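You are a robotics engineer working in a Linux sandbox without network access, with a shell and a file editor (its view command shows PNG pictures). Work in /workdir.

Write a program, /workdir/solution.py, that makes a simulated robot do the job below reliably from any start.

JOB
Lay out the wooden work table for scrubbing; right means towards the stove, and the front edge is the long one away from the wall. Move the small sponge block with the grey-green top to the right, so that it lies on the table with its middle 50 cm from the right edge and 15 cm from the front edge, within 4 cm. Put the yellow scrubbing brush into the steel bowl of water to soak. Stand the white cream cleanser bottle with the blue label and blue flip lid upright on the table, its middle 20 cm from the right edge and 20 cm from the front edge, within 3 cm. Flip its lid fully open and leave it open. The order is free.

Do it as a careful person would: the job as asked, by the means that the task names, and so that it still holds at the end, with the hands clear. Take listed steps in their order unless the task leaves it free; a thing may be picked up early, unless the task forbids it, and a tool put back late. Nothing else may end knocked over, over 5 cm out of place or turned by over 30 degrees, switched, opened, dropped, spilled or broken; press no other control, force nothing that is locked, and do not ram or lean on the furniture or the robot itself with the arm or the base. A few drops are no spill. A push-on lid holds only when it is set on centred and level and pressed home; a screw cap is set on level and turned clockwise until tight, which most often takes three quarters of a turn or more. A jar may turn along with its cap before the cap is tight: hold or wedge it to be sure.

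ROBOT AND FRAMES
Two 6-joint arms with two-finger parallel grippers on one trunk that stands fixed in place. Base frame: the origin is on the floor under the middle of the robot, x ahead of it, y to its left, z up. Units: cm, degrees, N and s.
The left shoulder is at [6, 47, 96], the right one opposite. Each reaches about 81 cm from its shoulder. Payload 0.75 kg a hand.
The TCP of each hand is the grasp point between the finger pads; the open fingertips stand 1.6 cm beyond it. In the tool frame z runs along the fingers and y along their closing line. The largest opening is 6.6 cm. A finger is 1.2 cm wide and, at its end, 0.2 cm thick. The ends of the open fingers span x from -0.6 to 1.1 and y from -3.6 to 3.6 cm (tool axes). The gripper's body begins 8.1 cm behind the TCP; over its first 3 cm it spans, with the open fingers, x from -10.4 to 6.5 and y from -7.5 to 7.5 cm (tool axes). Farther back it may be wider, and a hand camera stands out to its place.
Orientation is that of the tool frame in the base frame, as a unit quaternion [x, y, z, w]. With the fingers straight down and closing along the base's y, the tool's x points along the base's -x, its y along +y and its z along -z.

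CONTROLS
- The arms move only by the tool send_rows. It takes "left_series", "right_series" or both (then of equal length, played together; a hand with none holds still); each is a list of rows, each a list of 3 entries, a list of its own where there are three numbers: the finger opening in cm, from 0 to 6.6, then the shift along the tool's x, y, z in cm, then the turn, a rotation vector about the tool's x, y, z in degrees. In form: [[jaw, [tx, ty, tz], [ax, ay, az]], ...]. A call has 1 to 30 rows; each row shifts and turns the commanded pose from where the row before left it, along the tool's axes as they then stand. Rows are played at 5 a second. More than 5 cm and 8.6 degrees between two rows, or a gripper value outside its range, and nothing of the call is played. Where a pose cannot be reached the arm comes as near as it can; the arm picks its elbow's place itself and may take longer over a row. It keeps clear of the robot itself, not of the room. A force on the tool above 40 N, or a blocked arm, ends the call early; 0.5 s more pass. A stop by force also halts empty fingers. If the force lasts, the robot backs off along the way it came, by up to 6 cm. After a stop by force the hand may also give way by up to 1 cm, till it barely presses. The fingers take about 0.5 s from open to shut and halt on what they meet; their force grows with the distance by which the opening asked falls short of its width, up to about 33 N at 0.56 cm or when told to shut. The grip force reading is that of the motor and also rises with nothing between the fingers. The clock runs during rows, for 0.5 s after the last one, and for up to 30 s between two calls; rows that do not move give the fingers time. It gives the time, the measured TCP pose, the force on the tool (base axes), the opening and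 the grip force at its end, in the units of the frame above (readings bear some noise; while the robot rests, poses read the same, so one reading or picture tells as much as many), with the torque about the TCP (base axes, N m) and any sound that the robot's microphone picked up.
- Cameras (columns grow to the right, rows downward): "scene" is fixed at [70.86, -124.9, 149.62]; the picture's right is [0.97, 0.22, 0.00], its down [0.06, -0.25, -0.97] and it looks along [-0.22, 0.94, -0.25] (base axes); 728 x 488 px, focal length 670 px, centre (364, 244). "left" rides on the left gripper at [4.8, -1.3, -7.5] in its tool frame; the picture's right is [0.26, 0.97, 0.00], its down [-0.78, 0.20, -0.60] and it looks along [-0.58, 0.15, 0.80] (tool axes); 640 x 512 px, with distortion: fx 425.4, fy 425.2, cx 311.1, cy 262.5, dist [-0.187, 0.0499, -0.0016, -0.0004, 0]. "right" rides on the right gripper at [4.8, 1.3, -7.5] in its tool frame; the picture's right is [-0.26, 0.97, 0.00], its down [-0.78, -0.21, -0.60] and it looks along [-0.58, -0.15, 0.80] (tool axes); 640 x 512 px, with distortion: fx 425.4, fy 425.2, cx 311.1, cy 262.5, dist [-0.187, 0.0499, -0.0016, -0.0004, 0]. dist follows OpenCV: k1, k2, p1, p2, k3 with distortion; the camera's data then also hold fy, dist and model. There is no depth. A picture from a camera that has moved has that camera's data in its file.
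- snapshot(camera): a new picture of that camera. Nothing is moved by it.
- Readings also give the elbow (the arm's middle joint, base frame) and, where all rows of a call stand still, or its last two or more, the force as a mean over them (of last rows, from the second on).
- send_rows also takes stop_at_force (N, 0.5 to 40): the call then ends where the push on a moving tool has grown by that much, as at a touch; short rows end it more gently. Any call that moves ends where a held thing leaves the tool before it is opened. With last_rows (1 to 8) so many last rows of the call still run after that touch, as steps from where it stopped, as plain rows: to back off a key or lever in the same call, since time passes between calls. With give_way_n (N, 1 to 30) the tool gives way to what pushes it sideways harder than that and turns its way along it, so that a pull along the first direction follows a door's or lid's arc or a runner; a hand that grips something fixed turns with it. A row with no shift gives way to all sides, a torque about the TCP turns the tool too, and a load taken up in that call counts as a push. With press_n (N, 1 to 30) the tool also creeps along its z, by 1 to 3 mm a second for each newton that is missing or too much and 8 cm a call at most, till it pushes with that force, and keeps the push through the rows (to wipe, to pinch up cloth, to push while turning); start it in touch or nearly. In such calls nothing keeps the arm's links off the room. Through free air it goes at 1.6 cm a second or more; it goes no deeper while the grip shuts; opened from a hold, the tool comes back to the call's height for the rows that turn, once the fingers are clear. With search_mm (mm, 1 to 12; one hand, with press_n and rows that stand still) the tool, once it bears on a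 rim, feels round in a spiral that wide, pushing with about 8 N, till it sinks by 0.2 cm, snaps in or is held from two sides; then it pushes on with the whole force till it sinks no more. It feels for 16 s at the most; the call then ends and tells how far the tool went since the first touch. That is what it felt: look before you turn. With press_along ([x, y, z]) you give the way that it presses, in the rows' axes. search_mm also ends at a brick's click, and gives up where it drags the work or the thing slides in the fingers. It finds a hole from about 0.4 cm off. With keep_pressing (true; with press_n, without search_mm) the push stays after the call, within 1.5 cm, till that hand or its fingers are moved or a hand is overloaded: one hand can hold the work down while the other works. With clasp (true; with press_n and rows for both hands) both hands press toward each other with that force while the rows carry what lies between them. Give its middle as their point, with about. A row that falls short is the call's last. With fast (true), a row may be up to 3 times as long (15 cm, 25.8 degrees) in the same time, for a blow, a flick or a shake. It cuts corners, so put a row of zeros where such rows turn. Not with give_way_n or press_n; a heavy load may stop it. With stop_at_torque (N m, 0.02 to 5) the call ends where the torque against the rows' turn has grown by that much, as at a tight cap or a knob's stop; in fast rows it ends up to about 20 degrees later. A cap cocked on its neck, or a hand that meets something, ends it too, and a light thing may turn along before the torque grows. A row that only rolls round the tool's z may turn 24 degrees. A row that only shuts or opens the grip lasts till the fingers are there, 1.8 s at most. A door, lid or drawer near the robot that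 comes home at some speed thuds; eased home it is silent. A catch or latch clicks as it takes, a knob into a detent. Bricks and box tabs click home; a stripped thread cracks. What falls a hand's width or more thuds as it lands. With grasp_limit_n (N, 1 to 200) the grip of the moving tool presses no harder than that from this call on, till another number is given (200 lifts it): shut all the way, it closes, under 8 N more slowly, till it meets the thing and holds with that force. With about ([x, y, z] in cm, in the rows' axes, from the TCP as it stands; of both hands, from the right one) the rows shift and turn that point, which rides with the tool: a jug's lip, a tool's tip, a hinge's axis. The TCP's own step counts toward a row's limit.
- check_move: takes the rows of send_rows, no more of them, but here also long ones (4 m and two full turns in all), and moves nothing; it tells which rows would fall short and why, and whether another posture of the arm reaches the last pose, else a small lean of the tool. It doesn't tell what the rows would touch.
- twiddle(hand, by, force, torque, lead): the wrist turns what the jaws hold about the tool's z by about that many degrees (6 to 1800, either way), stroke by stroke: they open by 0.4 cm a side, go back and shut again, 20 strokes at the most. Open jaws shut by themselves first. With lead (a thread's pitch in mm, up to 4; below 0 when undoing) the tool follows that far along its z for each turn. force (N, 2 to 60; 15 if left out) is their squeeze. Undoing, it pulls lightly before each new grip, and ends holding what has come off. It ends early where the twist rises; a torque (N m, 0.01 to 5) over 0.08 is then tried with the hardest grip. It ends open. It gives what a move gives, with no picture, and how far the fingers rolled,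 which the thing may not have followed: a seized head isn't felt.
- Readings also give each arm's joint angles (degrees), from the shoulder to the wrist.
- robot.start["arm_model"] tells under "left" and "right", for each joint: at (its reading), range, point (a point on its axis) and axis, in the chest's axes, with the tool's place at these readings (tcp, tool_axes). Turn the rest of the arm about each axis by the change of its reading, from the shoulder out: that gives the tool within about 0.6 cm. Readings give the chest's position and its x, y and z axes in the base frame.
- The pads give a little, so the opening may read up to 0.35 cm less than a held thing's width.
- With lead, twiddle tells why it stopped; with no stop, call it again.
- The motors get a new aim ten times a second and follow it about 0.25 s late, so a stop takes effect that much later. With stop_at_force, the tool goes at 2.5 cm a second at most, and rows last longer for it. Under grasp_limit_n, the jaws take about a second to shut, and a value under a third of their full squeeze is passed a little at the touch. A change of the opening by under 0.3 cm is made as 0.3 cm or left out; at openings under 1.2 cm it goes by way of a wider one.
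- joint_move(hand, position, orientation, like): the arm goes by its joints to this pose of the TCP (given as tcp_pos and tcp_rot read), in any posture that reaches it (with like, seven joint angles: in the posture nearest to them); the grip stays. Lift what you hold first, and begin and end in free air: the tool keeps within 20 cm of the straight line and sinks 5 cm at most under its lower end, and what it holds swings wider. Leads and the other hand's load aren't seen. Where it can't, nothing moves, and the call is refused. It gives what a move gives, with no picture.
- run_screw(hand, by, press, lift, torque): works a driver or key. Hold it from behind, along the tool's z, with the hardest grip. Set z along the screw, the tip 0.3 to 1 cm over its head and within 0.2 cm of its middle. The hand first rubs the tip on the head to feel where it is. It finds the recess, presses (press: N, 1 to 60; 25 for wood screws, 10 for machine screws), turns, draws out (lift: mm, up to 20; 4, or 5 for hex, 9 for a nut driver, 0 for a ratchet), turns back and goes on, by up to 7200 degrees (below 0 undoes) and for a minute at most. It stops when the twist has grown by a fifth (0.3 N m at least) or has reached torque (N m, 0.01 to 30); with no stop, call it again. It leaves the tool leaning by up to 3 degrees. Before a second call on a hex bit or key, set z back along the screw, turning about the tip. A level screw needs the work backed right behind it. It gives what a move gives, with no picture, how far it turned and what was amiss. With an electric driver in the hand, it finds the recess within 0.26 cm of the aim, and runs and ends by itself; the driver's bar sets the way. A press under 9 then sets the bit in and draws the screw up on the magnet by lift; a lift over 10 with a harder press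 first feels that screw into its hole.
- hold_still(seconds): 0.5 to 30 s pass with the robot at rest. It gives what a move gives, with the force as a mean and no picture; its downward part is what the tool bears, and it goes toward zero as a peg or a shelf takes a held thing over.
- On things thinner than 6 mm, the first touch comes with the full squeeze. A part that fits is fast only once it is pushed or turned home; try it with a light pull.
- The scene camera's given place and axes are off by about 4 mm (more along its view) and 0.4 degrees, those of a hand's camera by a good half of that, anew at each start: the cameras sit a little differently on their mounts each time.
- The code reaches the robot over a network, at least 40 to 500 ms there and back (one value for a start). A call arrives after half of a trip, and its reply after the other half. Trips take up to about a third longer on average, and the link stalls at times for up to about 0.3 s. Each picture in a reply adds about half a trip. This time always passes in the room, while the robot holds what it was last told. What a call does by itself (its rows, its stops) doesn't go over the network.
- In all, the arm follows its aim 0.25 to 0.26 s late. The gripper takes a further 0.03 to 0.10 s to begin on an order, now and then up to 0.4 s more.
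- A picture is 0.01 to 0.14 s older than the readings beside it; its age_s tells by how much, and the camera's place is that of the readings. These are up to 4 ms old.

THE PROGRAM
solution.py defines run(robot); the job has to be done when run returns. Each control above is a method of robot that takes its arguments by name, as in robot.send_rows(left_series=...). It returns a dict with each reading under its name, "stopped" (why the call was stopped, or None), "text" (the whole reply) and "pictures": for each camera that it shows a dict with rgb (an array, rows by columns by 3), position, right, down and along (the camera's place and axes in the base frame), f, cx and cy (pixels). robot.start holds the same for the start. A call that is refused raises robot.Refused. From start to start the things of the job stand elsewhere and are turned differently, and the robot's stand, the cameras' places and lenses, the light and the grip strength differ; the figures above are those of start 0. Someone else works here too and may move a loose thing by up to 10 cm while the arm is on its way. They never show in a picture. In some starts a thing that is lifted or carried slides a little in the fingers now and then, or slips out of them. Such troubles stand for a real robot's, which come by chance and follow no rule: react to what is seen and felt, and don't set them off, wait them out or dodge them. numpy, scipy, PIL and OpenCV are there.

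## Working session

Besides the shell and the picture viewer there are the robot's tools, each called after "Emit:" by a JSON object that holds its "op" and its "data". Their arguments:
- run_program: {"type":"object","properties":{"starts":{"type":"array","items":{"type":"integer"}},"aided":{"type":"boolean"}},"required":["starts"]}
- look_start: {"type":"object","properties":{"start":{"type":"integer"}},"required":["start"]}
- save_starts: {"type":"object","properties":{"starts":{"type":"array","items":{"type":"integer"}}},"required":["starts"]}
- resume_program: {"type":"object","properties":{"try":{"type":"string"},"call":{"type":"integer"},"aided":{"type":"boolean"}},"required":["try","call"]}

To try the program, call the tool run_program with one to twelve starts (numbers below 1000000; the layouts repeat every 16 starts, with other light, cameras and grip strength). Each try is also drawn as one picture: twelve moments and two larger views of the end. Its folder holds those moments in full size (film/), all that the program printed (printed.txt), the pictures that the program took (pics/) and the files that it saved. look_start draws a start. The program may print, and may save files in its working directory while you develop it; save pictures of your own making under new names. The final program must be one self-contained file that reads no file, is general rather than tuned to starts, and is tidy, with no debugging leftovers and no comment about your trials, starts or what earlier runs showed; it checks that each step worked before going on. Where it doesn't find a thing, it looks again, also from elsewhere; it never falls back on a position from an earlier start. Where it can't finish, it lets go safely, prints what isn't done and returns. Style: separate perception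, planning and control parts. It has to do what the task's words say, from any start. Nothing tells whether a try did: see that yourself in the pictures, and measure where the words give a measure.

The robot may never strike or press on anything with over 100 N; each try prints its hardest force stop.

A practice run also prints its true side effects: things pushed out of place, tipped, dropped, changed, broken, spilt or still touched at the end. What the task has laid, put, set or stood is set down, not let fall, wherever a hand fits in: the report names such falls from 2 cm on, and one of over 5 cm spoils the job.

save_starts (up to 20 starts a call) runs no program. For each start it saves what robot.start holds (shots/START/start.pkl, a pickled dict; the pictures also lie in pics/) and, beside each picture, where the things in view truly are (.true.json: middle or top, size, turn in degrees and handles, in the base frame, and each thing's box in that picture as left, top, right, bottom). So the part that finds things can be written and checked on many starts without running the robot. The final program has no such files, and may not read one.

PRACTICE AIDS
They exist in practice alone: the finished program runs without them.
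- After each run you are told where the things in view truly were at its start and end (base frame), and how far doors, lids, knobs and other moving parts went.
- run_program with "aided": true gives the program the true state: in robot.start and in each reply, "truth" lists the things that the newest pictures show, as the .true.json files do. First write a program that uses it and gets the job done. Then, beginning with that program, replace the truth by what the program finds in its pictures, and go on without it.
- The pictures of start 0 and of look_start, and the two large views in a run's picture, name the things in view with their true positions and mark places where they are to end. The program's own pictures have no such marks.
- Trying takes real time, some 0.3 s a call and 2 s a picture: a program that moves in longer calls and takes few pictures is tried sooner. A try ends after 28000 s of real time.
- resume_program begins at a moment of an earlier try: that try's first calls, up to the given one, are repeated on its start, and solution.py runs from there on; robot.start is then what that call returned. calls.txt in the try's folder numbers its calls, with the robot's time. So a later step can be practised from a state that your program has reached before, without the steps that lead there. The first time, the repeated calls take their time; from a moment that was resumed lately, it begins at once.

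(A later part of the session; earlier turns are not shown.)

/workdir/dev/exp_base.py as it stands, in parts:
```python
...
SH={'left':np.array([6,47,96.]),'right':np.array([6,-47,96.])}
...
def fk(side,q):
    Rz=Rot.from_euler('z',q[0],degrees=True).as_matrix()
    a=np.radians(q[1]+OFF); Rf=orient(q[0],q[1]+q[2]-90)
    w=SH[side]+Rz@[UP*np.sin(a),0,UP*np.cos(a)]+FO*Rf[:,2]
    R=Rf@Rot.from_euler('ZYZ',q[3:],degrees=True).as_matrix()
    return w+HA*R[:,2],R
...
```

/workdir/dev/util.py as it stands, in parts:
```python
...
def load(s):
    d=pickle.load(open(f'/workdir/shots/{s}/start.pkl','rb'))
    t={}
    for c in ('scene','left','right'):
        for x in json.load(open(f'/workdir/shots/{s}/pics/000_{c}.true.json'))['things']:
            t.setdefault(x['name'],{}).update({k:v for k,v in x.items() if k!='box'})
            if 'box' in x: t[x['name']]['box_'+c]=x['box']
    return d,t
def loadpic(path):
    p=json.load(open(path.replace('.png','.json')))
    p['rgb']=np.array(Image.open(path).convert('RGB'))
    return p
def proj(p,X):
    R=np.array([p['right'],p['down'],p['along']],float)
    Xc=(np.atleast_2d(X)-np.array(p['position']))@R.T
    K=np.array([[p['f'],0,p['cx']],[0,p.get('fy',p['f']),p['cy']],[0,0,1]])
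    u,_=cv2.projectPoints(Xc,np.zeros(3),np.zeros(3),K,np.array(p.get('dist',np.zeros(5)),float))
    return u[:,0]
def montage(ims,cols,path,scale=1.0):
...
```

View /workdir/pics/a.png

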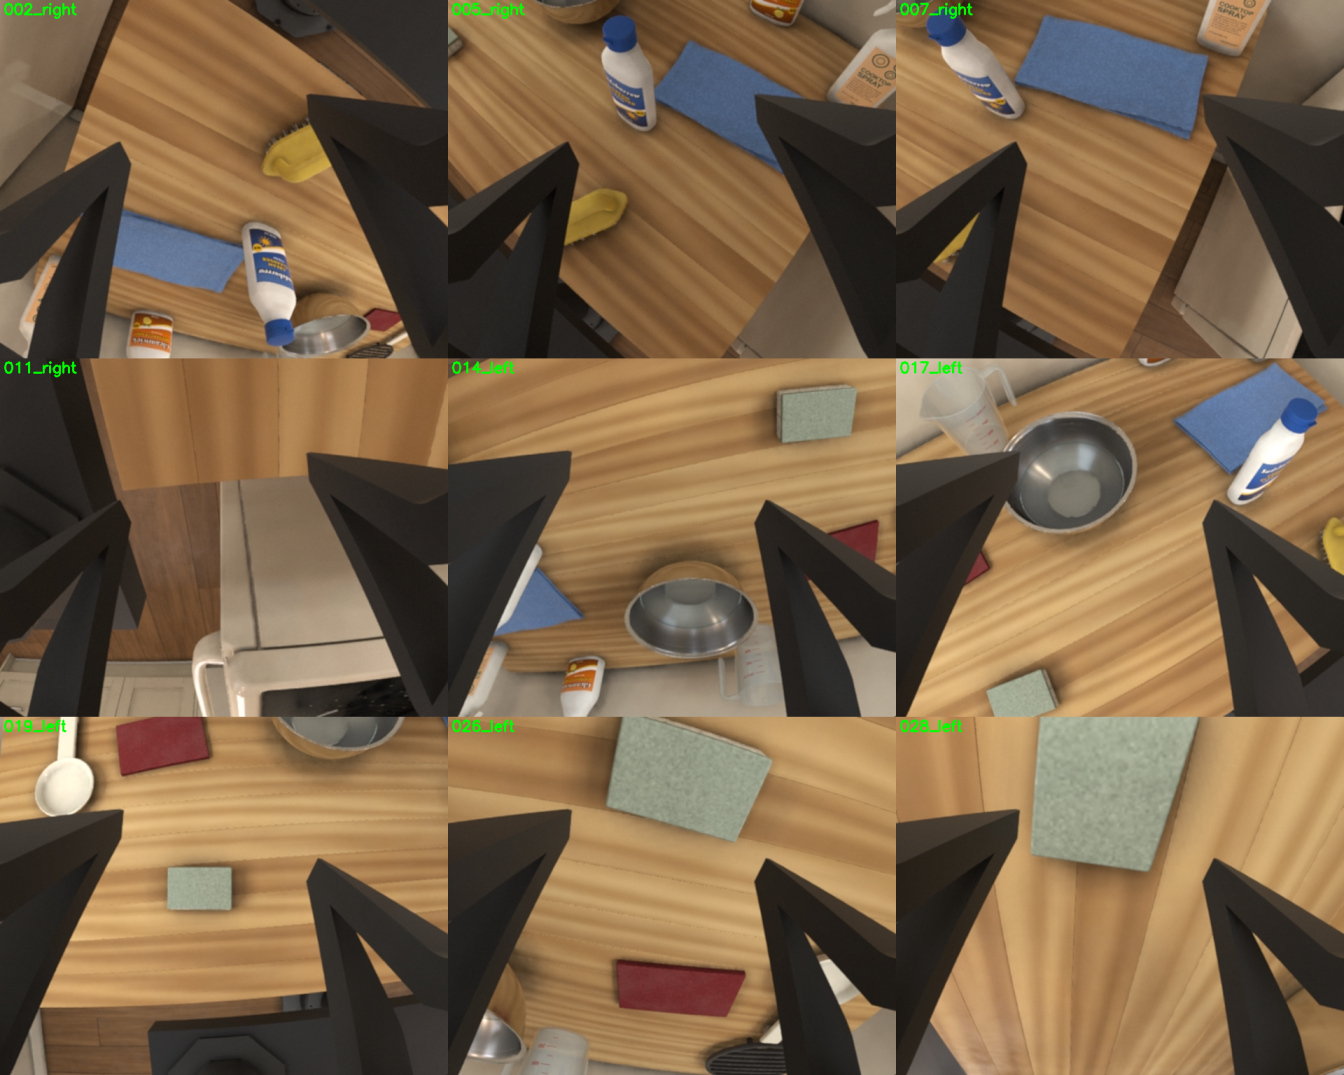

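```bash
cd /workdir/dev; python3 -c "
import json,glob
from exp_base import *
L=[json.load(open(f)) for f in sorted(glob.glob('../runs/004_*/log.json'))]
for k in range(len(L[0])):
    e=L[0][k]; q0,q1=np.array(e['q0']),np.array(e['q1'])
    lag=np.array([np.array(l[k]['q1'])-l[k]['qm'] for l in L])
    p,R=fk(e['side'],q1)
    print(e['side'][0],'dq',(q1-q0).round(0),'r %.0f'%np.hypot(*(p-SH[e['side']])[:2]),'lag',lag.mean(0),'sd',lag.std(0)[:3])
"
python3 -c "
from util import *
import glob
ims=[]
for s in (0,1,2,3,5,6,9,10,11,12,14,15):
  for n in ('005_right','017_left'):
    f=sorted(glob.glob(f'../runs/004_start{s}/pics/*_{n[4:]}.png'))[2]
    im=loadpic(f)['rgb']; h=cv2.cvtColor(cv2.GaussianBlur(im,(0,0),1).astype(np.float32)/255,cv2.COLOR_RGB2HSV)
    w=(h[...,1]>0.35)&(h[...,0]>15)&(h[...,0]<42)&(h[...,2]>.3)
    y=(h[...,1]>0.35)&(h[...,0]>43)&(h[...,0]<65)&(h[...,2]>.3)
    b=(h[...,1]>0.25)&(h[...,0]>190)&(h[...,0]<250)
    print(s,n,'wood',np.percentile(h[w][:,0],[1,50,99]).round(0),np.percentile(h[w][:,1],[5,50,95]).round(2),'yel',np.percentile(h[y][:,0],[5,50,95]).round(0) if y.any() else 0,np.median(h[y][:,1]).round(2),'blue sat',np.percentile(h[b][:,1],[10,50,85,95]).round(2))
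" 2>/dev/null
```

```text
r dq [ 41.  15. -27.   0.  13.  -4.] r 29 lag [-0.19  0.34 -0.57  0.41  0.15 -0.38] sd [0.16 0.21 0.35]
r dq [ -3. -10.  11.   0. -56. 169.] r 41 lag [-0.57 -1.3   0.44  0.7  -0.57  0.05] sd [0.13 0.15 0.13]
r dq [-13.  -0.   1.  -0.   4.   0.] r 40 lag [-0.68 -1.12  0.4   0.59  0.04 -0.26] sd [0.23 0.16 0.23]
r dq [ -1.  -1.  13.   0.  38. -61.] r 26 lag [-0.35 -1.02  0.55  0.28  0.29 -0.44] sd [0.22 0.13 0.22]
r dq [  1.   2.  28.  -0. -29.   1.] r 28 lag [-0.01  0.42  0.6   0.27 -0.48 -0.01] sd [0.17 0.19 0.09]
r dq [ -1.  -2. -28.  -0.  29.  -1.] r 26 lag [-0.44 -0.97 -0.55  0.29  0.28 -0.38] sd [0.12 0.15 0.21]
l dq [-28.  17. -31.   0.  13.  -3.] r 30 lag [ 0.03  0.47 -0.58 -0.28  0.19  0.09] sd [0.13 0.18 0.24]
l dq [   4.  -11.   13.   -1.  -57. -161.] r 42 lag [ 0.39 -1.33  0.46 -0.32 -0.55 -0.24] sd [0.18 0.14 0.18]
l dq [ 20. -14.  12.   4.  17.  -4.] r 30 lag [ 0.44 -0.71  0.23 -0.03  0.36 -0.02] sd [0.37 0.22 0.27]
l dq [-24.  26.  -6.  -0. -25. 165.] r 49 lag [-0.03  0.23 -0.41 -0.37 -0.52  0.48] sd [0.12 0.12 0.16]
l dq [  6.  19. -22.  -5.   3.   7.] r 58 lag [ 0.27  0.25 -0.63 -0.42 -0.1   0.28] sd [0.08 0.2  0.33]
l dq [  5. -30.  33.   1.   7.   0.] r 41 lag [ 0.28 -1.36  0.29 -0.16  0.32  0.09] sd [0.14 0.17 0.23]
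l dq [18.  8.  8.  3. 19. -3.] r 34 lag [ 0.28  0.51  0.36  0.13  0.34 -0.16] sd [0.15 0.1  0.19]
l dq [ -2.   4.   7.   0. -11.  93.] r 35 lag [-0.2   0.27  0.44  0.05 -0.28  0.29] sd [0.08 0.13 0.17]
0 005_right wood [27. 30. 41.] [0.4  0.55 0.6 ] yel [43. 43. 44.] 0.66 blue sat [0.36 0.38 0.4  0.63]
0 017_left wood [29. 32. 36.] [0.43 0.5  0.55] yel [43. 44. 45.] 0.64 blue sat [0.35 0.39 0.42 0.67]
1 005_right wood [25. 30. 41.] [0.45 0.52 0.59] yel [43. 43. 44.] 0.64 blue sat [0.37 0.39 0.4  0.61]
1 017_left wood [27. 32. 34.] [0.45 0.52 0.57] yel [43. 43. 44.] 0.67 blue sat [0.33 0.37 0.4  0.67]
2 005_right wood [31. 34. 39.] [0.42 0.48 0.53] yel [44. 46. 48.] 0.62 blue sat [0.42 0.45 0.46 0.64]
2 017_left wood [30. 33. 37.] [0.43 0.5  0.55] yel [43. 43. 44.] 0.68 blue sat [0.38 0.41 0.43 0.7 ]
3 005_right wood [29. 34. 40.] [0.41 0.48 0.54] yel [44. 47. 49.] 0.63 blue sat [0.38 0.44 0.53 0.67]
3 017_left wood [29. 33. 37.] [0.42 0.49 0.54] yel [43. 45. 46.] 0.65 blue sat [0.34 0.38 0.42 0.69]
5 005_right wood [27. 30. 41.] [0.47 0.54 0.6 ] yel [43. 43. 44.] 0.67 blue sat [0.37 0.39 0.41 0.62]
5 017_left wood [28. 31. 35.] [0.45 0.52 0.56] yel [43. 44. 44.] 0.67 blue sat [0.34 0.38 0.41 0.67]
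6 005_right wood [27. 31. 36.] [0.43 0.5  0.55] yel [43. 44. 46.] 0.63 blue sat [0.4  0.44 0.45 0.65]
6 017_left wood [30. 34. 38.] [0.39 0.46 0.52] yel [44. 48. 48.] 0.65 blue sat [0.41 0.45 0.48 0.74]
9 005_right wood [28. 31. 41.] [0.44 0.52 0.58] yel [43. 45. 46.] 0.64 blue sat [0.39 0.42 0.43 0.64]
9 017_left wood [27. 30. 34.] [0.45 0.52 0.57] yel 0 nan blue sat [0.33 0.38 0.41 0.67]
10 005_right wood [27. 32. 39.] [0.44 0.51 0.57] yel [43. 45. 46.] 0.63 blue sat [0.37 0.41 0.43 0.66]
10 017_left wood [28. 34. 36.] [0.43 0.49 0.54] yel [43. 43. 44.] 0.42 blue sat [0.34 0.37 0.56 0.68]
11 005_right wood [26. 30. 34.] [0.43 0.49 0.53] yel [43. 43. 47.] 0.65 blue sat [0.42 0.45 0.46 0.65]
11 017_left wood [29. 33. 37.] [0.37 0.45 0.5 ] yel [43. 43. 44.] 0.48 blue sat [0.43 0.47 0.49 0.73]
12 005_right wood [27. 33. 36.] [0.42 0.48 0.53] yel [43. 46. 47.] 0.63 blue sat [0.39 0.44 0.46 0.68]
12 017_left wood [29. 36. 38.] [0.37 0.44 0.49] yel [45. 48. 49.] 0.61 blue sat [0.41 0.44 0.6  0.73]
14 005_right wood [25. 30. 33.] [0.37 0.56 0.61] yel [43. 44. 50.] 0.7 blue sat [0.33 0.34 0.36 0.61]
14 017_left wood [31. 35. 38.] [0.41 0.49 0.54] yel [45. 46. 47.] 0.63 blue sat [0.36 0.41 0.5  0.7 ]
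15 005_right wood [28. 35. 39.] [0.44 0.51 0.57] yel [44. 46. 48.] 0.65 blue sat [0.38 0.42 0.43 0.65]
15 017_left wood [29. 34. 36.] [0.42 0.49 0.54] yel [43. 44. 45.] 0.64 blue sat [0.34 0.37 0.4  0.67]
```

```bash
cd /workdir/dev; python3 -c "
from util import *
import glob
ims=[]
for cam,idx in (('right',2),('left',2),('scene',0)):
  H=0
  for s in (0,1,2,3,5,6,9,10,11,12,14,15):
    f=sorted(glob.glob(f'../runs/004_start{s}/pics/*_{cam}.png'))[idx]
    im=cv2.GaussianBlur(loadpic(f)['rgb'].astype(np.float32),(0,0),1); L=np.log(im+3)
    u,v=L[...,0]-L[...,1],L[...,2]-L[...,1]
    ok=im.max(2)>60
    w=ok&(u>0.08)&(u<0.45)&(v<-0.25)&(v>-0.7)
    m=np.median(u[w]),np.median(v[w]); print(cam[0],np.round(m,2),end=' ')
    if cam=='scene': ok[:240]=0
    H=H+np.histogram2d((v-m[1])[ok],(u-m[0])[ok],bins=(180,130),range=((-0.6,1.2),(-0.9,0.4)))[0]
  print()
  im=cv2.applyColorMap((np.log1p(H)/np.log1p(H.max())*255).astype(np.uint8),cv2.COLORMAP_TURBO)[...,::-1]
  im=cv2.resize(im,None,fx=4,fy=4,interpolation=cv2.INTER_NEAREST).copy()
  for a in np.arange(-0.8,0.41,0.2):
    x=int((a+0.9)*400); cv2.line(im,(x,0),(x,720),(255,255,255),1); cv2.putText(im,'%.1f'%a,(x+2,12),0,0.45,(255,255,255),1)
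  for a in np.arange(-0.4,1.2,0.2):
    y=int((a+0.6)*400); cv2.line(im,(0,y),(520,y),(255,255,255),1); cv2.putText(im,'%.1f'%a,(2,y-2),0,0.45,(255,255,255),1)
  ims.append(im)
montage(ims,3,'../pics/a.png',0.85)
"
```

```text
r [ 0.31 -0.46] r [ 0.29 -0.43] r [ 0.23 -0.41] r [ 0.23 -0.42] r [ 0.31 -0.44] r [ 0.27 -0.41] r [ 0.28 -0.42] r [ 0.27 -0.43] r [ 0.28 -0.37] r [ 0.24 -0.4 ] r [ 0.32 -0.48] r [ 0.23 -0.46] 
l [ 0.26 -0.42] l [ 0.28 -0.44] l [ 0.24 -0.43] l [ 0.24 -0.41] l [ 0.28 -0.43] l [ 0.22 -0.38] l [ 0.29 -0.42] l [ 0.24 -0.43] l [ 0.22 -0.35] l [ 0.19 -0.37] l [ 0.22 -0.43] l [ 0.24 -0.42] 
s [ 0.24 -0.39] s [ 0.25 -0.39] s [ 0.25 -0.39] s [ 0.26 -0.41] s [ 0.3  -0.43] s [ 0.24 -0.37] s [ 0.32 -0.45] s [ 0.28 -0.41] s [ 0.24 -0.36] s [ 0.26 -0.42] s [ 0.23 -0.39] s [ 0.27 -0.39] 
```

View /workdir/pics/a.png

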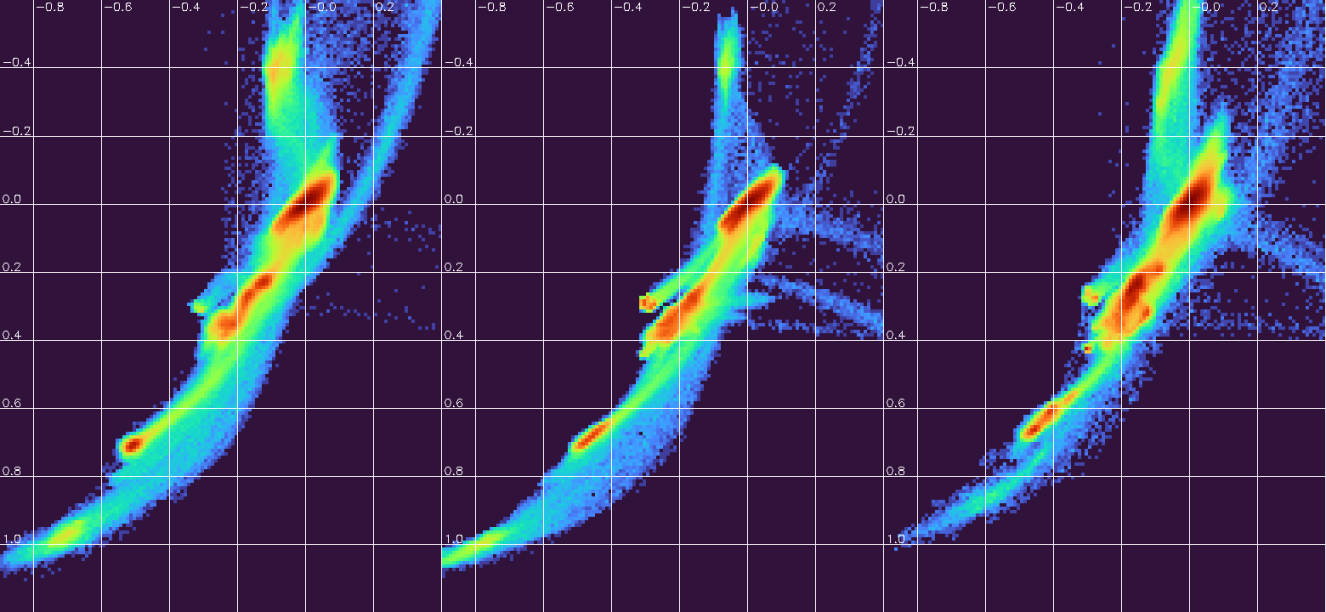

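```bash
cd /workdir/dev; cat >> util.py <<'EOF'
def ortho(p,origin,ex,ey,half,res=20):
    """orthographic resampling of picture p on the plane origin + a*ex + b*ey, with a cm grid"""
    a=np.arange(-half[0]*res,half[0]*res)/res; b=np.arange(half[1]*res,-half[1]*res,-1)/res
    A,B=np.meshgrid(a,b); X=np.array(origin)+A[...,None]*np.array(ex)+B[...,None]*np.array(ey)
    u=proj(p,X.reshape(-1,3)).reshape(*A.shape,2).astype(np.float32)
    im=cv2.remap(p['rgb'],u[...,0],u[...,1],cv2.INTER_CUBIC); o=im.copy()
    for k in range(0,im.shape[1],res): cv2.line(o,(k,0),(k,im.shape[0]),(255,0,0) if k==half[0]*res else (0,0,0),1)
    for k in range(0,im.shape[0],res): cv2.line(o,(0,k),(im.shape[1],k),(255,0,0) if k==half[1]*res else (0,0,0),1)
    return cv2.addWeighted(im,0.75,o,0.25,0)
EOF
python3 -c "
from util import *
import glob
ims=[]
def tr(s): return {t['name']:t for t in json.load(open(f'../runs/004_start{s}/truth.json'))}
def pic(s,cam,i): return loadpic(sorted(glob.glob(f'../runs/004_start{s}/pics/*_{cam}.png'))[i])
for s,cam,i,kind in ((12,'scene',0,'side'),(11,'scene',0,'side'),(15,'scene',0,'side'),(15,'right',2,'top'),(3,'right',3,'top'),(5,'right',3,'top')):
    b=tr(s)['scrubbing brush']; a=np.radians(b['yaw']); ex=[np.cos(a),np.sin(a),0]
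    ims.append(ortho(pic(s,cam,i),[*b['centre'][:2],94],ex,[0,0,1] if kind=='side' else [-ex[1],ex[0],0],(11,7),22))
montage(ims,3,'../pics/a.png')
"
```

```text
(no output)
```

View /workdir/pics/a.png

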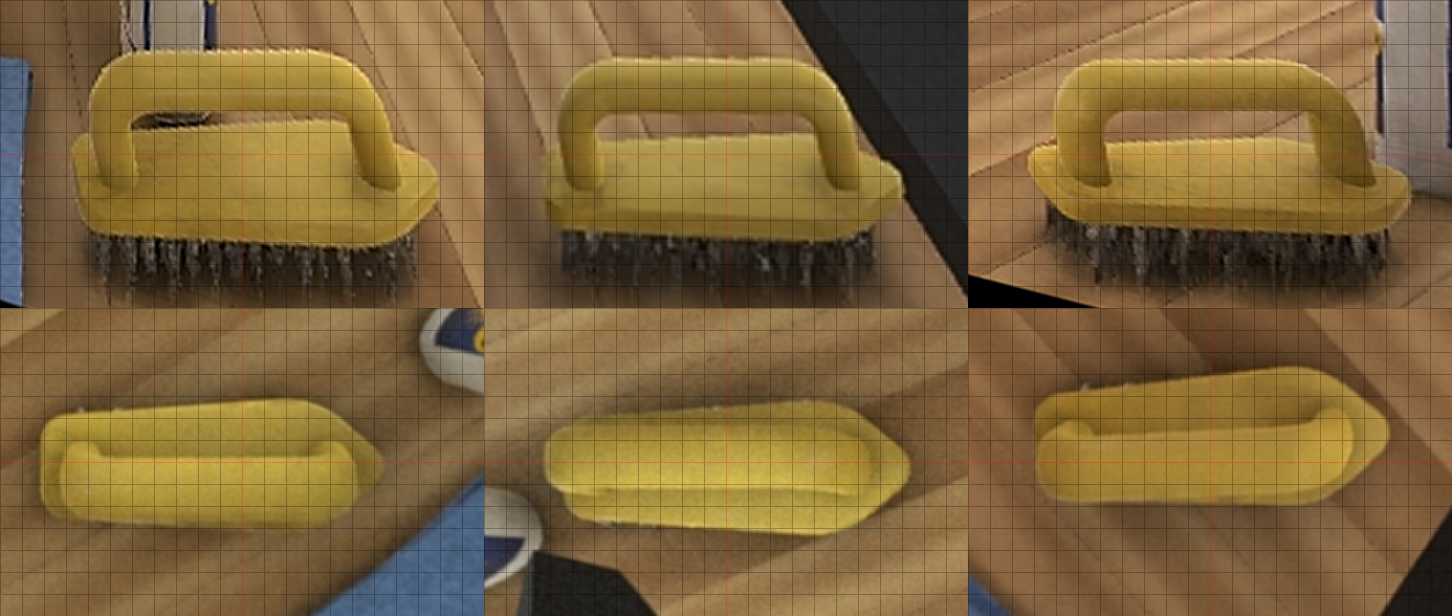

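```bash
cd /workdir/dev; cat > p0.py <<'EOF'
import cv2, numpy as np, glob, json
from scipy.optimize import least_squares
from scipy.spatial.transform import Rotation
from util import loadpic, montage
np.set_printoptions(precision=2, suppress=True, linewidth=200)
def turn(v): return Rotation.from_rotvec(v,degrees=True).as_matrix()
def ring(x,y,z,rx,ry=None,n=24):
    a=np.arange(n)*2*np.pi/n; ry=rx if ry is None else ry
    return np.c_[x+rx*np.cos(a),y+ry*np.sin(a),np.full(n,z)]
def box(xs,ys,zs): return np.array([[x,y,z] for x in xs for y in ys for z in zs],float)
def finger(sign,jaw):
    pts=np.r_[box((-0.5,0.9),(0,0.25),(1.6,)),box((-0.9,2.2),(0,3.8),(-4.0,)),box((-1.0,2.0),(0,3.8),(-6.5,))]
    return (pts+[0,jaw/2,0])*[1,sign,1]
class View:
    def __init__(s,p,cam,jaw=6.6):
        s.cam=cam; s.origin=np.array(p['position'],float); s.axes=np.array([p['right'],p['down'],p['along']],float)
        rgb=np.asarray(p['rgb']); h,w=rgb.shape[:2]; pad=50 if 'dist' in p else 0
        K=np.array([[p['f'],0,p['cx']],[0,p.get('fy',p['f']),p['cy']],[0,0,1.]])
        s.f=p['f']; s.c=np.array([p['cx'],p['cy']])+pad
        K2=np.array([[s.f,0,s.c[0]],[0,s.f,s.c[1]],[0,0,1.]])
        mx,my=cv2.initUndistortRectifyMap(K,np.array(p.get('dist',np.zeros(5)),float),None,K2,(w+2*pad,h+2*pad),cv2.CV_32FC1)
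        s.rgb=cv2.remap(rgb,mx,my,cv2.INTER_LINEAR,borderMode=cv2.BORDER_REPLICATE)
        s.hidden=(mx<1)|(my<1)|(mx>w-2)|(my>h-2)
        L=np.log(cv2.GaussianBlur(s.rgb.astype(np.float32),(0,0),0.9)+3); s.L=L
        u,v=L[...,0]-L[...,1],L[...,2]-L[...,1]
        w=(s.rgb.max(2)>80)&(u>0.08)&(u<0.45)&(v<-0.25)&(v>-0.65)&~s.hidden
        u=u-(np.median(u[w]) if w.sum()>3000 else .26); v=v-(np.median(v[w]) if w.sum()>3000 else -.42)
        s.cool=v; s.green=-(u+0.72*v)
        if cam!='scene':
            sg=1 if cam=='right' else -1
            Rt=np.array([[-0.256*sg,0.967,0],[-0.776,-0.205*sg,-0.596],[-0.577,-0.152*sg,0.802]])
            s.tool_R=s.axes.T@Rt; s.tool_p=s.origin-s.tool_R@[4.78,1.22*sg,-7.55]
            m=s.draw([s.tool_p+finger(k,jaw)@s.tool_R.T for k in (1,-1)])
            s.hidden|=cv2.dilate(m.astype(np.uint8),np.ones((25,25),np.uint8))>0
    def project(s,X):
        Y=(X-s.origin)@s.axes.T
        return s.c+s.f*Y[...,:2]/np.maximum(Y[...,2:],0.5)
    def rays(s,px):
        d=(np.asarray(px,float)-s.c)/s.f
        return np.concatenate([d,np.ones_like(d[...,:1])],-1)@s.axes
    def on_level(s,px,z):
        d=s.rays(px); return s.origin+d*((z-s.origin[2])/np.minimum(d[...,2:],-1e-3))
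    def draw(s,parts):
        m=np.zeros(s.hidden.shape,np.uint8)
        for P in parts: cv2.fillConvexPoly(m,cv2.convexHull((s.project(P)*8).clip(-1e5,1e5).astype(np.int32)),1,shift=3)
        return m>0
    def mask(s,k):
        lit=s.L.max(2)>np.log(45)
        return {'yellow':(s.green>0.17)&(s.cool<-0.08)&lit,'green':(s.green>0.05)&(s.cool>0.15)&(s.cool<0.45)&lit,
                'blue':(s.cool>0.58)&lit,'deep':(s.cool>0.8)&lit,'grey':(s.cool>0.17)&(s.cool<0.55),
                'bottle':(s.cool>0.2)|(s.green>0.17),
                'wood':(np.abs(s.cool)<0.15)&(np.abs(s.green)<0.1)&lit}[k]&~s.hidden
    def edge(s,m):
        e=m&~(cv2.erode(m.astype(np.uint8),np.array([[0,1,0],[1,1,1],[0,1,0]],np.uint8))>0)
        e&=~(cv2.dilate(s.hidden.astype(np.uint8),np.ones((5,5),np.uint8))>0)
        return np.argwhere(e)[:,::-1].astype(float)
def outside(px,polys):
    d=[]
    for P in polys:
        H=P[cv2.convexHull(P.astype(np.float32),returnPoints=False)[:,0]]
        e=np.roll(H,-1,0)-H; n=np.c_[e[:,1],-e[:,0]]/(np.hypot(*e.T)[:,None]+1e-9)
        d.append((px@n.T-(H*n).sum(1)).max(1))
    return np.min(d,0)+0.5
def tube(stations):
    a=np.arange(12)*np.pi/6; R=[]
    for x,z,ang,rn,ry in stations:
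        n=np.array([np.cos(np.radians(ang)),0,np.sin(np.radians(ang))])
        R.append([x,0,z]+rn*np.cos(a)[:,None]*n+ry*np.sin(a)[:,None]*[0,1,0])
    return [np.r_[A,B] for A,B in zip(R,R[1:])]
def slab(outline,zs): return np.array([[x,k*y,z] for x,y in outline for k in (1,-1) for z in zs],float)
BRUSH=[slab([(-8.15,1.5),(-7.4,2.3),(3.5,3.15),(5.0,2.9),(7.7,0.9),(8.15,0.2)],(2.4,3.6))]+tube([(-6.4,3.6,180,.9,1.2),(-6.2,6.2,160,.95,1.3),(-4.6,7.3,100,1.05,1.4),(2.6,7.3,80,1.05,1.4),(4.3,6.2,30,.95,1.3),(5.3,3.6,0,.9,1.2)])
SPONGE=[box((-4.55,4.55),(-2.9,2.9),(2.2,2.65))]
BOWL=[ring(0,0,10,10.9,n=40)]
CAP=[np.r_[ring(0,0,19.1,1.9),ring(0,0,21.4,1.9)],box((-2.35,-1.5),(-.6,.6),(20.6,20.9))]
def placed(shape,p,R): return [p+P@R.T for P in shape]
def tr(run): return {t['name']:t for t in json.load(open(f'{run}/truth.json'))}
def pic(run,cam,i): return loadpic(sorted(glob.glob(f'{run}/pics/*_{cam}.png'))[i])
def truth_models(T):
    out={}
    for name,k,shape,col in (('scrubbing brush','brush',BRUSH,'yellow'),('white scrub sponge','sponge',SPONGE,'green'),('steel mixing bowl','bowl',BOWL,'grey'),('cream cleanser','cap',CAP,'deep')):
        t=T[name]; yaw={'sponge':85.0,'cap':0}.get(k,t.get('yaw',0))
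        out[k]=(placed(shape,np.array([*t['centre'][:2],90.]),turn([0,0,yaw])),col)
    return out
def stripes(v):
    """direction of the table's grain in the frame of the reading"""
    g=cv2.GaussianBlur(v.rgb[...,1].astype(np.float32),(0,0),1.2)
    gx,gy=cv2.Sobel(g,-1,1,0),cv2.Sobel(g,-1,0,1)
    m=cv2.erode(v.mask('wood').astype(np.uint8),np.ones((15,15),np.uint8))>0
    J=[cv2.GaussianBlur(a*m,(0,0),5) for a in (gx*gx,gx*gy,gy*gy)]
    yy,xx=np.nonzero(m[::6,::6]); yy*=6; xx*=6
    a,b,c=[j[yy,xx] for j in J]; ang=0.5*np.arctan2(2*b,a-c); coh=np.hypot(2*b,a-c)/(a+c+1e-6)
    px=np.c_[xx,yy]; P=v.on_level(px,90)
    n=np.cross(v.rays(px),v.rays(px+np.c_[-np.sin(ang),np.cos(ang)])); n/=np.linalg.norm(n,axis=1)[:,None]
    k=(coh>0.8)&(P[:,0]>27)&(P[:,0]<95)&(P[:,1]>-36)&(P[:,1]<78)
    return n[k]
EOF
cat > an1.py <<'EOF'
from p0 import *
import copy
for cam,i in (('right',1),('right',2),('right',3),('left',1),('left',2)):
  print(cam,i)
  for s in (0,1,2,3,5,6,10,14):
    run=f'../runs/004_start{s}'; T=tr(run); M=truth_models(T)
    v=View(pic(run,cam,i),cam); o0,A0=v.origin.copy(),v.axes.copy()
    N=stripes(v)
    E={}
    for k,(parts,col) in M.items():
        m=v.mask(col); m=cv2.morphologyEx(m.astype(np.uint8),cv2.MORPH_OPEN,np.ones((3,3),np.uint8))>0
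        e=v.edge(m)
        if len(e): E[k]=e
    def setp(x):
        D=turn(x[:3]); v.axes=A0@D.T; v.origin=v.tool_p+x[3:]+D@(o0-v.tool_p); return D
    x=np.zeros(6)
    for gate,fs in ((45,10),(20,4),(8,2),(4,1)):
        setp(x); sel={k:e[np.abs(outside(e,[v.project(P) for P in M[k][0]]))<gate] for k,e in E.items()}
        sel={k:e for k,e in sel.items() if len(e)>40}
        def res(x):
            D=setp(x)
            return np.concatenate([outside(e,[v.project(P) for P in M[k][0]]) for k,e in sel.items()]+[(N@D.T)[:,1]*57.3*0.3*fs,x[3:]*0.7])
        r=least_squares(res,x,loss='cauchy',f_scale=fs); x=r.x
    d=least_squares(lambda a:(N@turn([a[0],0,a[1]]).T)[:,1]*57.3,[0,0],loss='cauchy',f_scale=1).x
    print('  ',s,'rot',x[:3],'tool',v.tool_R.T@x[:3],'dp',x[3:],'stripes',d,{k:len(e) for k,e in sel.items()})
EOF
python3 an1.py
```

```text
right 1
   0 rot [2.44 2.38 2.74] tool [-3.39 -0.04 -2.75] dp [ 0.76 -0.94  0.48] stripes [1.34 3.18] {'brush': 149, 'bowl': 191, 'cap': 131}
   1 rot [-4.17 -3.41  1.93] tool [ 5.37  0.49 -1.92] dp [ 1.22 -0.06 -0.13] stripes [-3.56  4.1 ] {'brush': 456, 'bowl': 224, 'cap': 145}
   2 rot [ 1.19 -0.11 -1.3 ] tool [-0.77 -0.9   1.31] dp [ 0.84  0.25 -0.3 ] stripes [1.88 0.55] {'brush': 213, 'bowl': 214, 'cap': 147}
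   3 rot [ 0.13  0.01 -0.07] tool [-0.1  -0.08  0.07] dp [-0.21  0.15  0.7 ] stripes [-0.46  0.88] {'brush': 309, 'bowl': 245, 'cap': 141}
   5 rot [-0.8  -1.24 -3.85] tool [ 1.43 -0.29  3.85] dp [ 0.92 -0.18 -0.38] stripes [-1.28 -3.23] {'brush': 307, 'bowl': 139, 'cap': 148}
   6 rot [-0.87 -0.61  2.33] tool [ 1.06  0.17 -2.33] dp [ 0.08 -0.12  0.09] stripes [-0.7   3.84] {'brush': 188, 'bowl': 211, 'cap': 135}
   10 rot [ 0.71  0.34 -1.88] tool [-0.75 -0.24  1.88] dp [0.43 0.07 0.43] stripes [ 0.57 -0.54] {'brush': 250, 'bowl': 237, 'cap': 131}
   14 rot [-1.93 -1.52  2.22] tool [ 2.44  0.27 -2.23] dp [ 1.09 -0.37  0.29] stripes [-1.94  2.91] {'brush': 75, 'bowl': 200, 'cap': 132}
right 2
   0 rot [3.28 2.27 3.12] tool [4.63 1.53 1.36] dp [ 1.29 -1.5  -0.45] stripes [1.43 2.97] {'brush': 147, 'bowl': 61, 'cap': 161}
   1 rot [-5.26 -4.79  1.51] tool [-3.06 -0.24 -6.59] dp [ 0.61 -0.16 -0.24] stripes [-6.83  2.66] {'brush': 400, 'bowl': 126, 'cap': 177}
   2 rot [ 2.19  0.14 -1.21] tool [-0.23  1.22  2.17] dp [-0.03  0.47 -0.16] stripes [2.84 0.81] {'brush': 259, 'bowl': 291, 'cap': 162}
   3 rot [ 0.49 -1.13  0.18] tool [-0.37  1.13 -0.36] dp [-0.49 -0.35  0.53] stripes [0.62 1.81] {'brush': 315, 'sponge': 123, 'bowl': 153, 'cap': 159}
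   5 rot [ 1.42  0.   -2.67] tool [-1.68  0.43  2.48] dp [ 0.24  0.28 -0.44] stripes [ 1.54 -0.98] {'brush': 347, 'bowl': 368, 'cap': 165}
   6 rot [0.62 0.09 3.53] tool [ 2.96  1.14 -1.66] dp [ 1.93 -1.17 -0.58] stripes [-2.02  3.2 ] {'brush': 153, 'bowl': 86, 'cap': 166}
   10 rot [ 1.88  0.12 -1.4 ] tool [-0.48  0.96  2.08] dp [-0.04 -0.07  0.21] stripes [1.7  0.29] {'brush': 328, 'sponge': 112, 'bowl': 189, 'cap': 158}
   14 rot [-2.54 -4.67  1.8 ] tool [-1.95  1.7  -4.98] dp [ 0.8   0.41 -0.85] stripes [-2.79  2.54] {'bowl': 349, 'cap': 163}
right 3
   0 rot [ 1.59 -1.21  2.82] tool [ 2.18  2.43 -1.13] dp [-0.05 -1.46  0.35] stripes [1.32 2.83] {'bowl': 58, 'cap': 184}
   1 rot [ -3.2  -33.04   4.19] tool [-15.16  25.56 -15.36] dp [-17.65   4.24  -6.75] stripes [-7.46  3.04] {'brush': 146}
   2 rot [3.33 1.68 0.31] tool [2.61 0.59 2.61] dp [ 1.51 -0.02 -0.92] stripes [2.31 0.38] {'brush': 85, 'bowl': 94, 'cap': 105}
   3 rot [ 0.83 -0.93  0.33] tool [0.16 1.28 0.06] dp [-0.3  -0.53  0.51] stripes [1.24 1.71] {'brush': 303, 'bowl': 119, 'cap': 185}
   5 rot [ 1.33 -0.04 -2.47] tool [-1.21  0.28  2.51] dp [ 0.53  0.04 -0.4 ] stripes [ 1.27 -1.27] {'brush': 343, 'bowl': 83, 'cap': 141}
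   6 rot [-2.42 -3.28  3.19] tool [-0.45  1.9  -4.79] dp [ 0.46 -0.85  0.33] stripes [-2.69  3.03] {'cap': 89}
   10 rot [ 3.49  1.05 -0.19] tool [1.99 1.07 2.86] dp [ 1.08 -0.84 -0.39] stripes [1.47 0.14] {'brush': 94, 'bowl': 90, 'cap': 183}
   14 rot [-2.64 -2.33  2.61] tool [-0.47  0.91 -4.26] dp [ 1.34 -0.34 -0.39] stripes [-3.6   2.62] {'brush': 80, 'cap': 178}
left 1
   0 rot [-3.49 -0.5  -4.73] tool [ 2.95 -1.95  4.71] dp [ 0.54 -0.47  0.36] stripes [-4.07 -3.51] {'sponge': 399, 'bowl': 403}
   1 rot [-0.52 -1.23  7.29] tool [-0.09 -1.31 -7.29] dp [ 0.14 -0.99  0.59] stripes [-2.12  7.93] {'sponge': 338, 'bowl': 523}
   2 rot [-4.19  2.42  0.12] tool [ 4.82  0.43 -0.13] dp [ 0.4  -0.55  0.35] stripes [-5.35  1.14] {'sponge': 380, 'bowl': 527}
   3 rot [-1.72  0.6   0.85] tool [ 1.82 -0.17 -0.86] dp [ 0.46 -0.42  0.39] stripes [-2.36  2.27] {'sponge': 274, 'bowl': 439}
   5 rot [-1.67  0.16 -0.45] tool [ 1.57 -0.57  0.46] dp [ 0.53 -0.4  -0.27] stripes [-2.76  0.77] {'sponge': 383, 'bowl': 524}
   6 rot [4.13 3.48 2.08] tool [-2.29  4.9  -2.05] dp [ 2.85 -2.21  1.44] stripes [0.93 1.78] {'sponge': 313, 'bowl': 321}
   10 rot [ 3.83  5.26 -0.11] tool [-1.26  6.38  0.14] dp [ 4.63 -1.45  2.08] stripes [ 1.74 -0.65] {'sponge': 309, 'bowl': 194}
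   14 rot [ 3.39  1.53 -0.11] tool [-2.44  2.81  0.14] dp [ 0.32 -0.57  0.02] stripes [1.74 1.36] {'sponge': 344, 'bowl': 445}
left 2
   0 rot [ 0.65 -2.75 -2.78] tool [-0.55  2.45  3.07] dp [-0.26 -0.2   0.51] stripes [-1.37 -1.14] {'brush': 57, 'sponge': 217, 'bowl': 436, 'cap': 163}
   1 rot [-4.77  0.44  4.4 ] tool [ 1.25  1.34 -6.23] dp [-0.02 -0.24  0.98] stripes [-5.93  5.9 ] {'sponge': 324, 'bowl': 439, 'cap': 94}
   2 rot [-5.09  2.05 -0.2 ] tool [-3.22  1.17 -4.29] dp [0.11 0.06 0.06] stripes [-6.19  1.49] {'sponge': 318, 'bowl': 568, 'cap': 149}
   3 rot [-2.14  0.36  0.02] tool [-1.03  0.89 -1.69] dp [ 0.37 -0.27  0.29] stripes [-2.8   2.23] {'brush': 123, 'sponge': 292, 'bowl': 514, 'cap': 144}
   5 rot [-2.45 -1.68  0.55] tool [ 0.26  2.58 -1.54] dp [-0.49  0.47 -0.97] stripes [-2.29  1.43] {'brush': 74, 'sponge': 145, 'bowl': 537, 'cap': 168}
   6 rot [ 3.32 -1.02  0.44] tool [ 2.17 -1.1   2.52] dp [ 0.26 -0.81  0.  ] stripes [2.1  2.56] {'sponge': 284, 'bowl': 547, 'cap': 177}
   10 rot [ 5.19 -3.48 -0.17] tool [3.66 0.01 5.07] dp [-0.27 -0.82 -0.22] stripes [4.64 0.66] {'sponge': 156, 'bowl': 540, 'cap': 71}
   14 rot [ 2.5  -0.66  0.38] tool [ 1.63 -0.92  1.82] dp [-0.45  0.21 -1.41] stripes [2.3  1.68] {'sponge': 173, 'bowl': 525, 'cap': 178}
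```

```bash
cd /workdir/dev; cat > an2.py <<'EOF'
from p0 import *
ims=[]
for s in (0,1,2,3,5,6,9,10,11,12,14,15):
  out=[]
  for cam,i in (('left',0),('left',4),('left',5)):
    run=f'../runs/004_start{s}'; T=tr(run); M=truth_models(T)
    v=View(pic(run,cam,i),cam); o0,A0=v.origin.copy(),v.axes.copy()
    N=stripes(v)
    m=cv2.morphologyEx(v.mask('green').astype(np.uint8),cv2.MORPH_OPEN,np.ones((5,5),np.uint8))
    n,lab,st,_=cv2.connectedComponentsWithStats(m); m=lab==1+np.argmax(st[1:,4])
    m=cv2.morphologyEx(m.astype(np.uint8),cv2.MORPH_CLOSE,np.ones((7,7),np.uint8))>0
    e=v.edge(m)
    def setp(x):
        D=turn(x[:3]); v.axes=A0@D.T; v.origin=v.tool_p+x[3:]+D@(o0-v.tool_p); return D
    x=np.zeros(6)
    for fs in (10,3,1):
        def res(x):
            D=setp(x)
            return np.concatenate([outside(e,[v.project(P) for P in M['sponge'][0]]),((N@D.T)[:,1]+0.02*(N@D.T)[:,0]*-1)*57.3*0.3*fs,x[3:]*0.7,[x[1]*2]])
        r=least_squares(res,x,loss='cauchy',f_scale=fs); x=r.x
    out+=['| rot',x[:3].round(1),'dp',x[3:].round(1)]
    if s in (0,1):
        setp(x); im=v.rgb.copy(); im[v.hidden]//=2
        c,_=cv2.findContours(v.draw(M['sponge'][0]).astype(np.uint8),cv2.RETR_LIST,cv2.CHAIN_APPROX_NONE); cv2.drawContours(im,c,-1,(255,0,0),1); ims.append(im)
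  print(s,*out)
montage(ims,3,'../pics/a.png',0.6)
EOF
python3 an2.py
```

```text
0 | rot [-3.1 -0.4 -2.1] dp [ 1.3 -0.3  0.3] | rot [-4.2  0.5 -3.3] dp [ 1.   0.4 -0.3] | rot [-4.2 -3.8 -2.4] dp [-0.  -0.3 -0.6]
1 | rot [ 0.1 -0.2  8.8] dp [ 0.5 -0.5  1.2] | rot [-1.2  0.   6.9] dp [0.2 0.2 0.5] | rot [-0.9 -2.9  6.6] dp [-0.3  0.2 -0. ]
2 | rot [-6.   2.8  3.2] dp [ 1.9 -0.5  0.7] | rot [-7.4  3.6  3.4] dp [ 1.4  0.1 -0.1] | rot [-6.8 -1.9  4.6] dp [-0.  -0.6 -0.4]
3 | rot [-0.7  1.5  4.1] dp [ 1.1 -1.4  0.6] | rot [-2.3 -0.7  2.5] dp [ 0.4 -0.1 -0.4] | rot [-3.3 -1.6  2.1] dp [ 0.2 -0.2 -0.7]
5 | rot [-2.5  1.2  1.6] dp [ 1.4 -0.  -0. ] | rot [-3.5  3.3  0.2] dp [ 1.3  0.4 -0.6] | rot [-2.5 -1.7  0.7] dp [-0.  -0.3 -0.9]
6 | rot [3.  0.6 2.9] dp [ 0.6 -0.8  0.1] | rot [ 1.5  1.9 -0.7] dp [0.6 0.5 0.1] | rot [ 4.3  2.6 -0.7] dp [ 0.7 -0.2 -0.2]
9 | rot [-1.4  4.6  3. ] dp [ 1.5 -0.5  0.4] | rot [-2.9  4.9  1.5] dp [ 0.8  0.2 -0.1] | rot [-2.   0.2  1.8] dp [-0.1 -0.1 -0.5]
10 | rot [ 4.4 -0.3  0.4] dp [ 0.  -1.   0.8] | rot [ 3.3  0.2 -2.5] dp [0.2 0.2 0.7] | rot [ 2.  -2.1 -4.3] dp [0.1 0.2 0.1]
11 | rot [-1.5 -0.   4.3] dp [1.3 0.1 0.2] | rot [-2.4  1.5  2.6] dp [ 1.2  0.4 -0.4] | rot [-1.1 -2.6  2.9] dp [ 0.1 -0.5 -0.8]
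12 | rot [ 0.2  1.1 -1.7] dp [ 0.4 -0.9  0.1] | rot [-0.5 -0.2 -3.1] dp [ 0.3  0.  -0.8] | rot [-1.6 -1.4 -3.8] dp [-0.  -0.2 -0.8]
14 | rot [1.4 4.1 1.5] dp [ 0.7 -0.4  0.8] | rot [ 0.1  4.2 -1.2] dp [0.5 0.3 0. ] | rot [ 1.9  1.1 -1.5] dp [-0.3 -0.2 -0.4]
15 | rot [ 1.9 -0.   2.9] dp [-0.2  0.  -0.2] | rot [0.8 0.1 0.2] dp [ 0.1  0.4 -0.2] | rot [ 0.5  0.8 -0.6] dp [ 0.1 -0.1 -0.4]
```

View /workdir/pics/a.png

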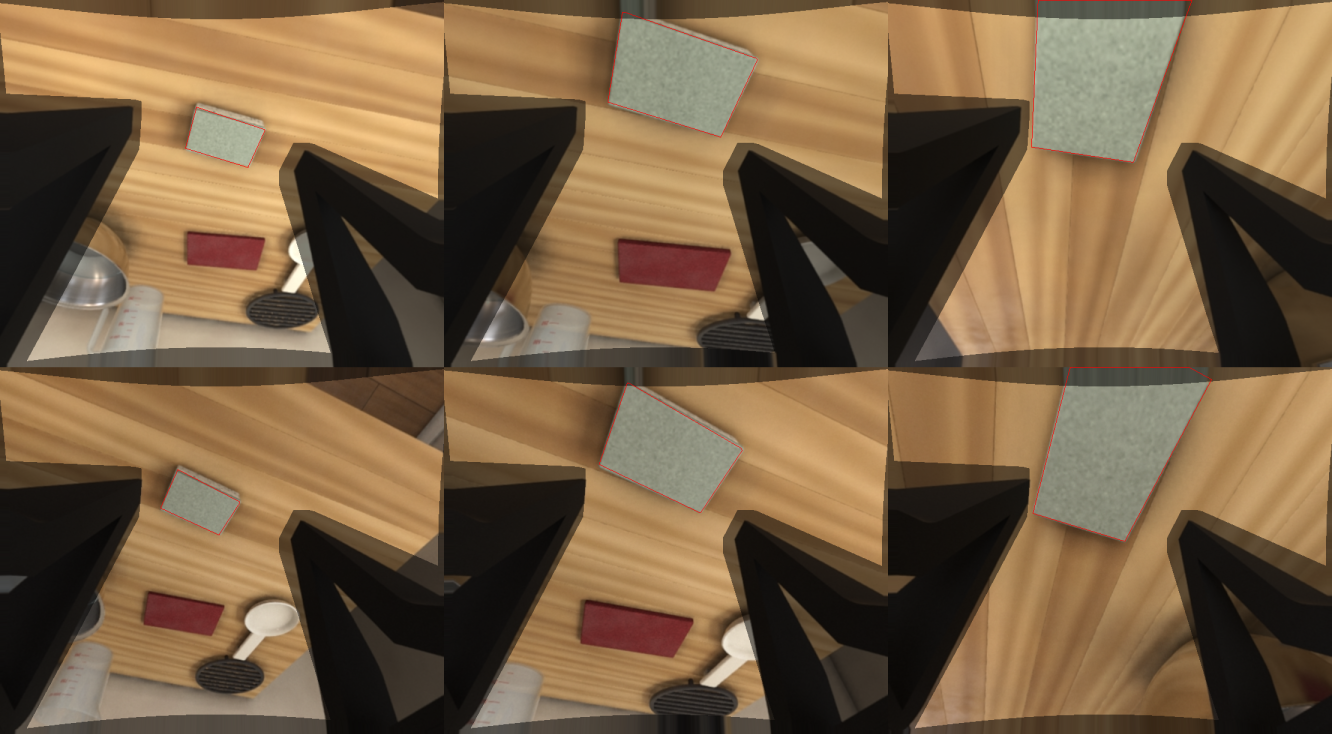

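```bash
cd /workdir/dev; python3 -c "
from util import *
import glob
ims=[]
for s,kind,nm,half in ((15,'n','cream cleanser',(6,12)),(3,'x','cream cleanser',(6,12)),(4,'x','cream cleanser',(6,12)),(8,'y','cream cleanser',(6,12)),(14,'n','steel mixing bowl',(13,12))):
    d,t=load(s); p=d['pictures']['scene']; c=np.array(t[nm]['centre']); c[2]=101
    v=c-p['position']; ex=np.array([v[1],-v[0],0]); ex/=np.linalg.norm(ex)
    print(s,'view az',np.degrees(np.arctan2(v[1],v[0])).round(0),'el',np.degrees(np.arctan2(-v[2],np.hypot(*v[:2]))).round(0))
    ims.append(ortho(p,c,ex,[0,0,1],half,22))
Image.fromarray(np.hstack(ims)).save('../pics/a.png')
"
```

```text
15 view az 112.0 el 18.0
3 view az 87.0 el 19.0
4 view az 93.0 el 23.0
8 view az -56.0 el 19.0
14 view az -111.0 el 22.0
```

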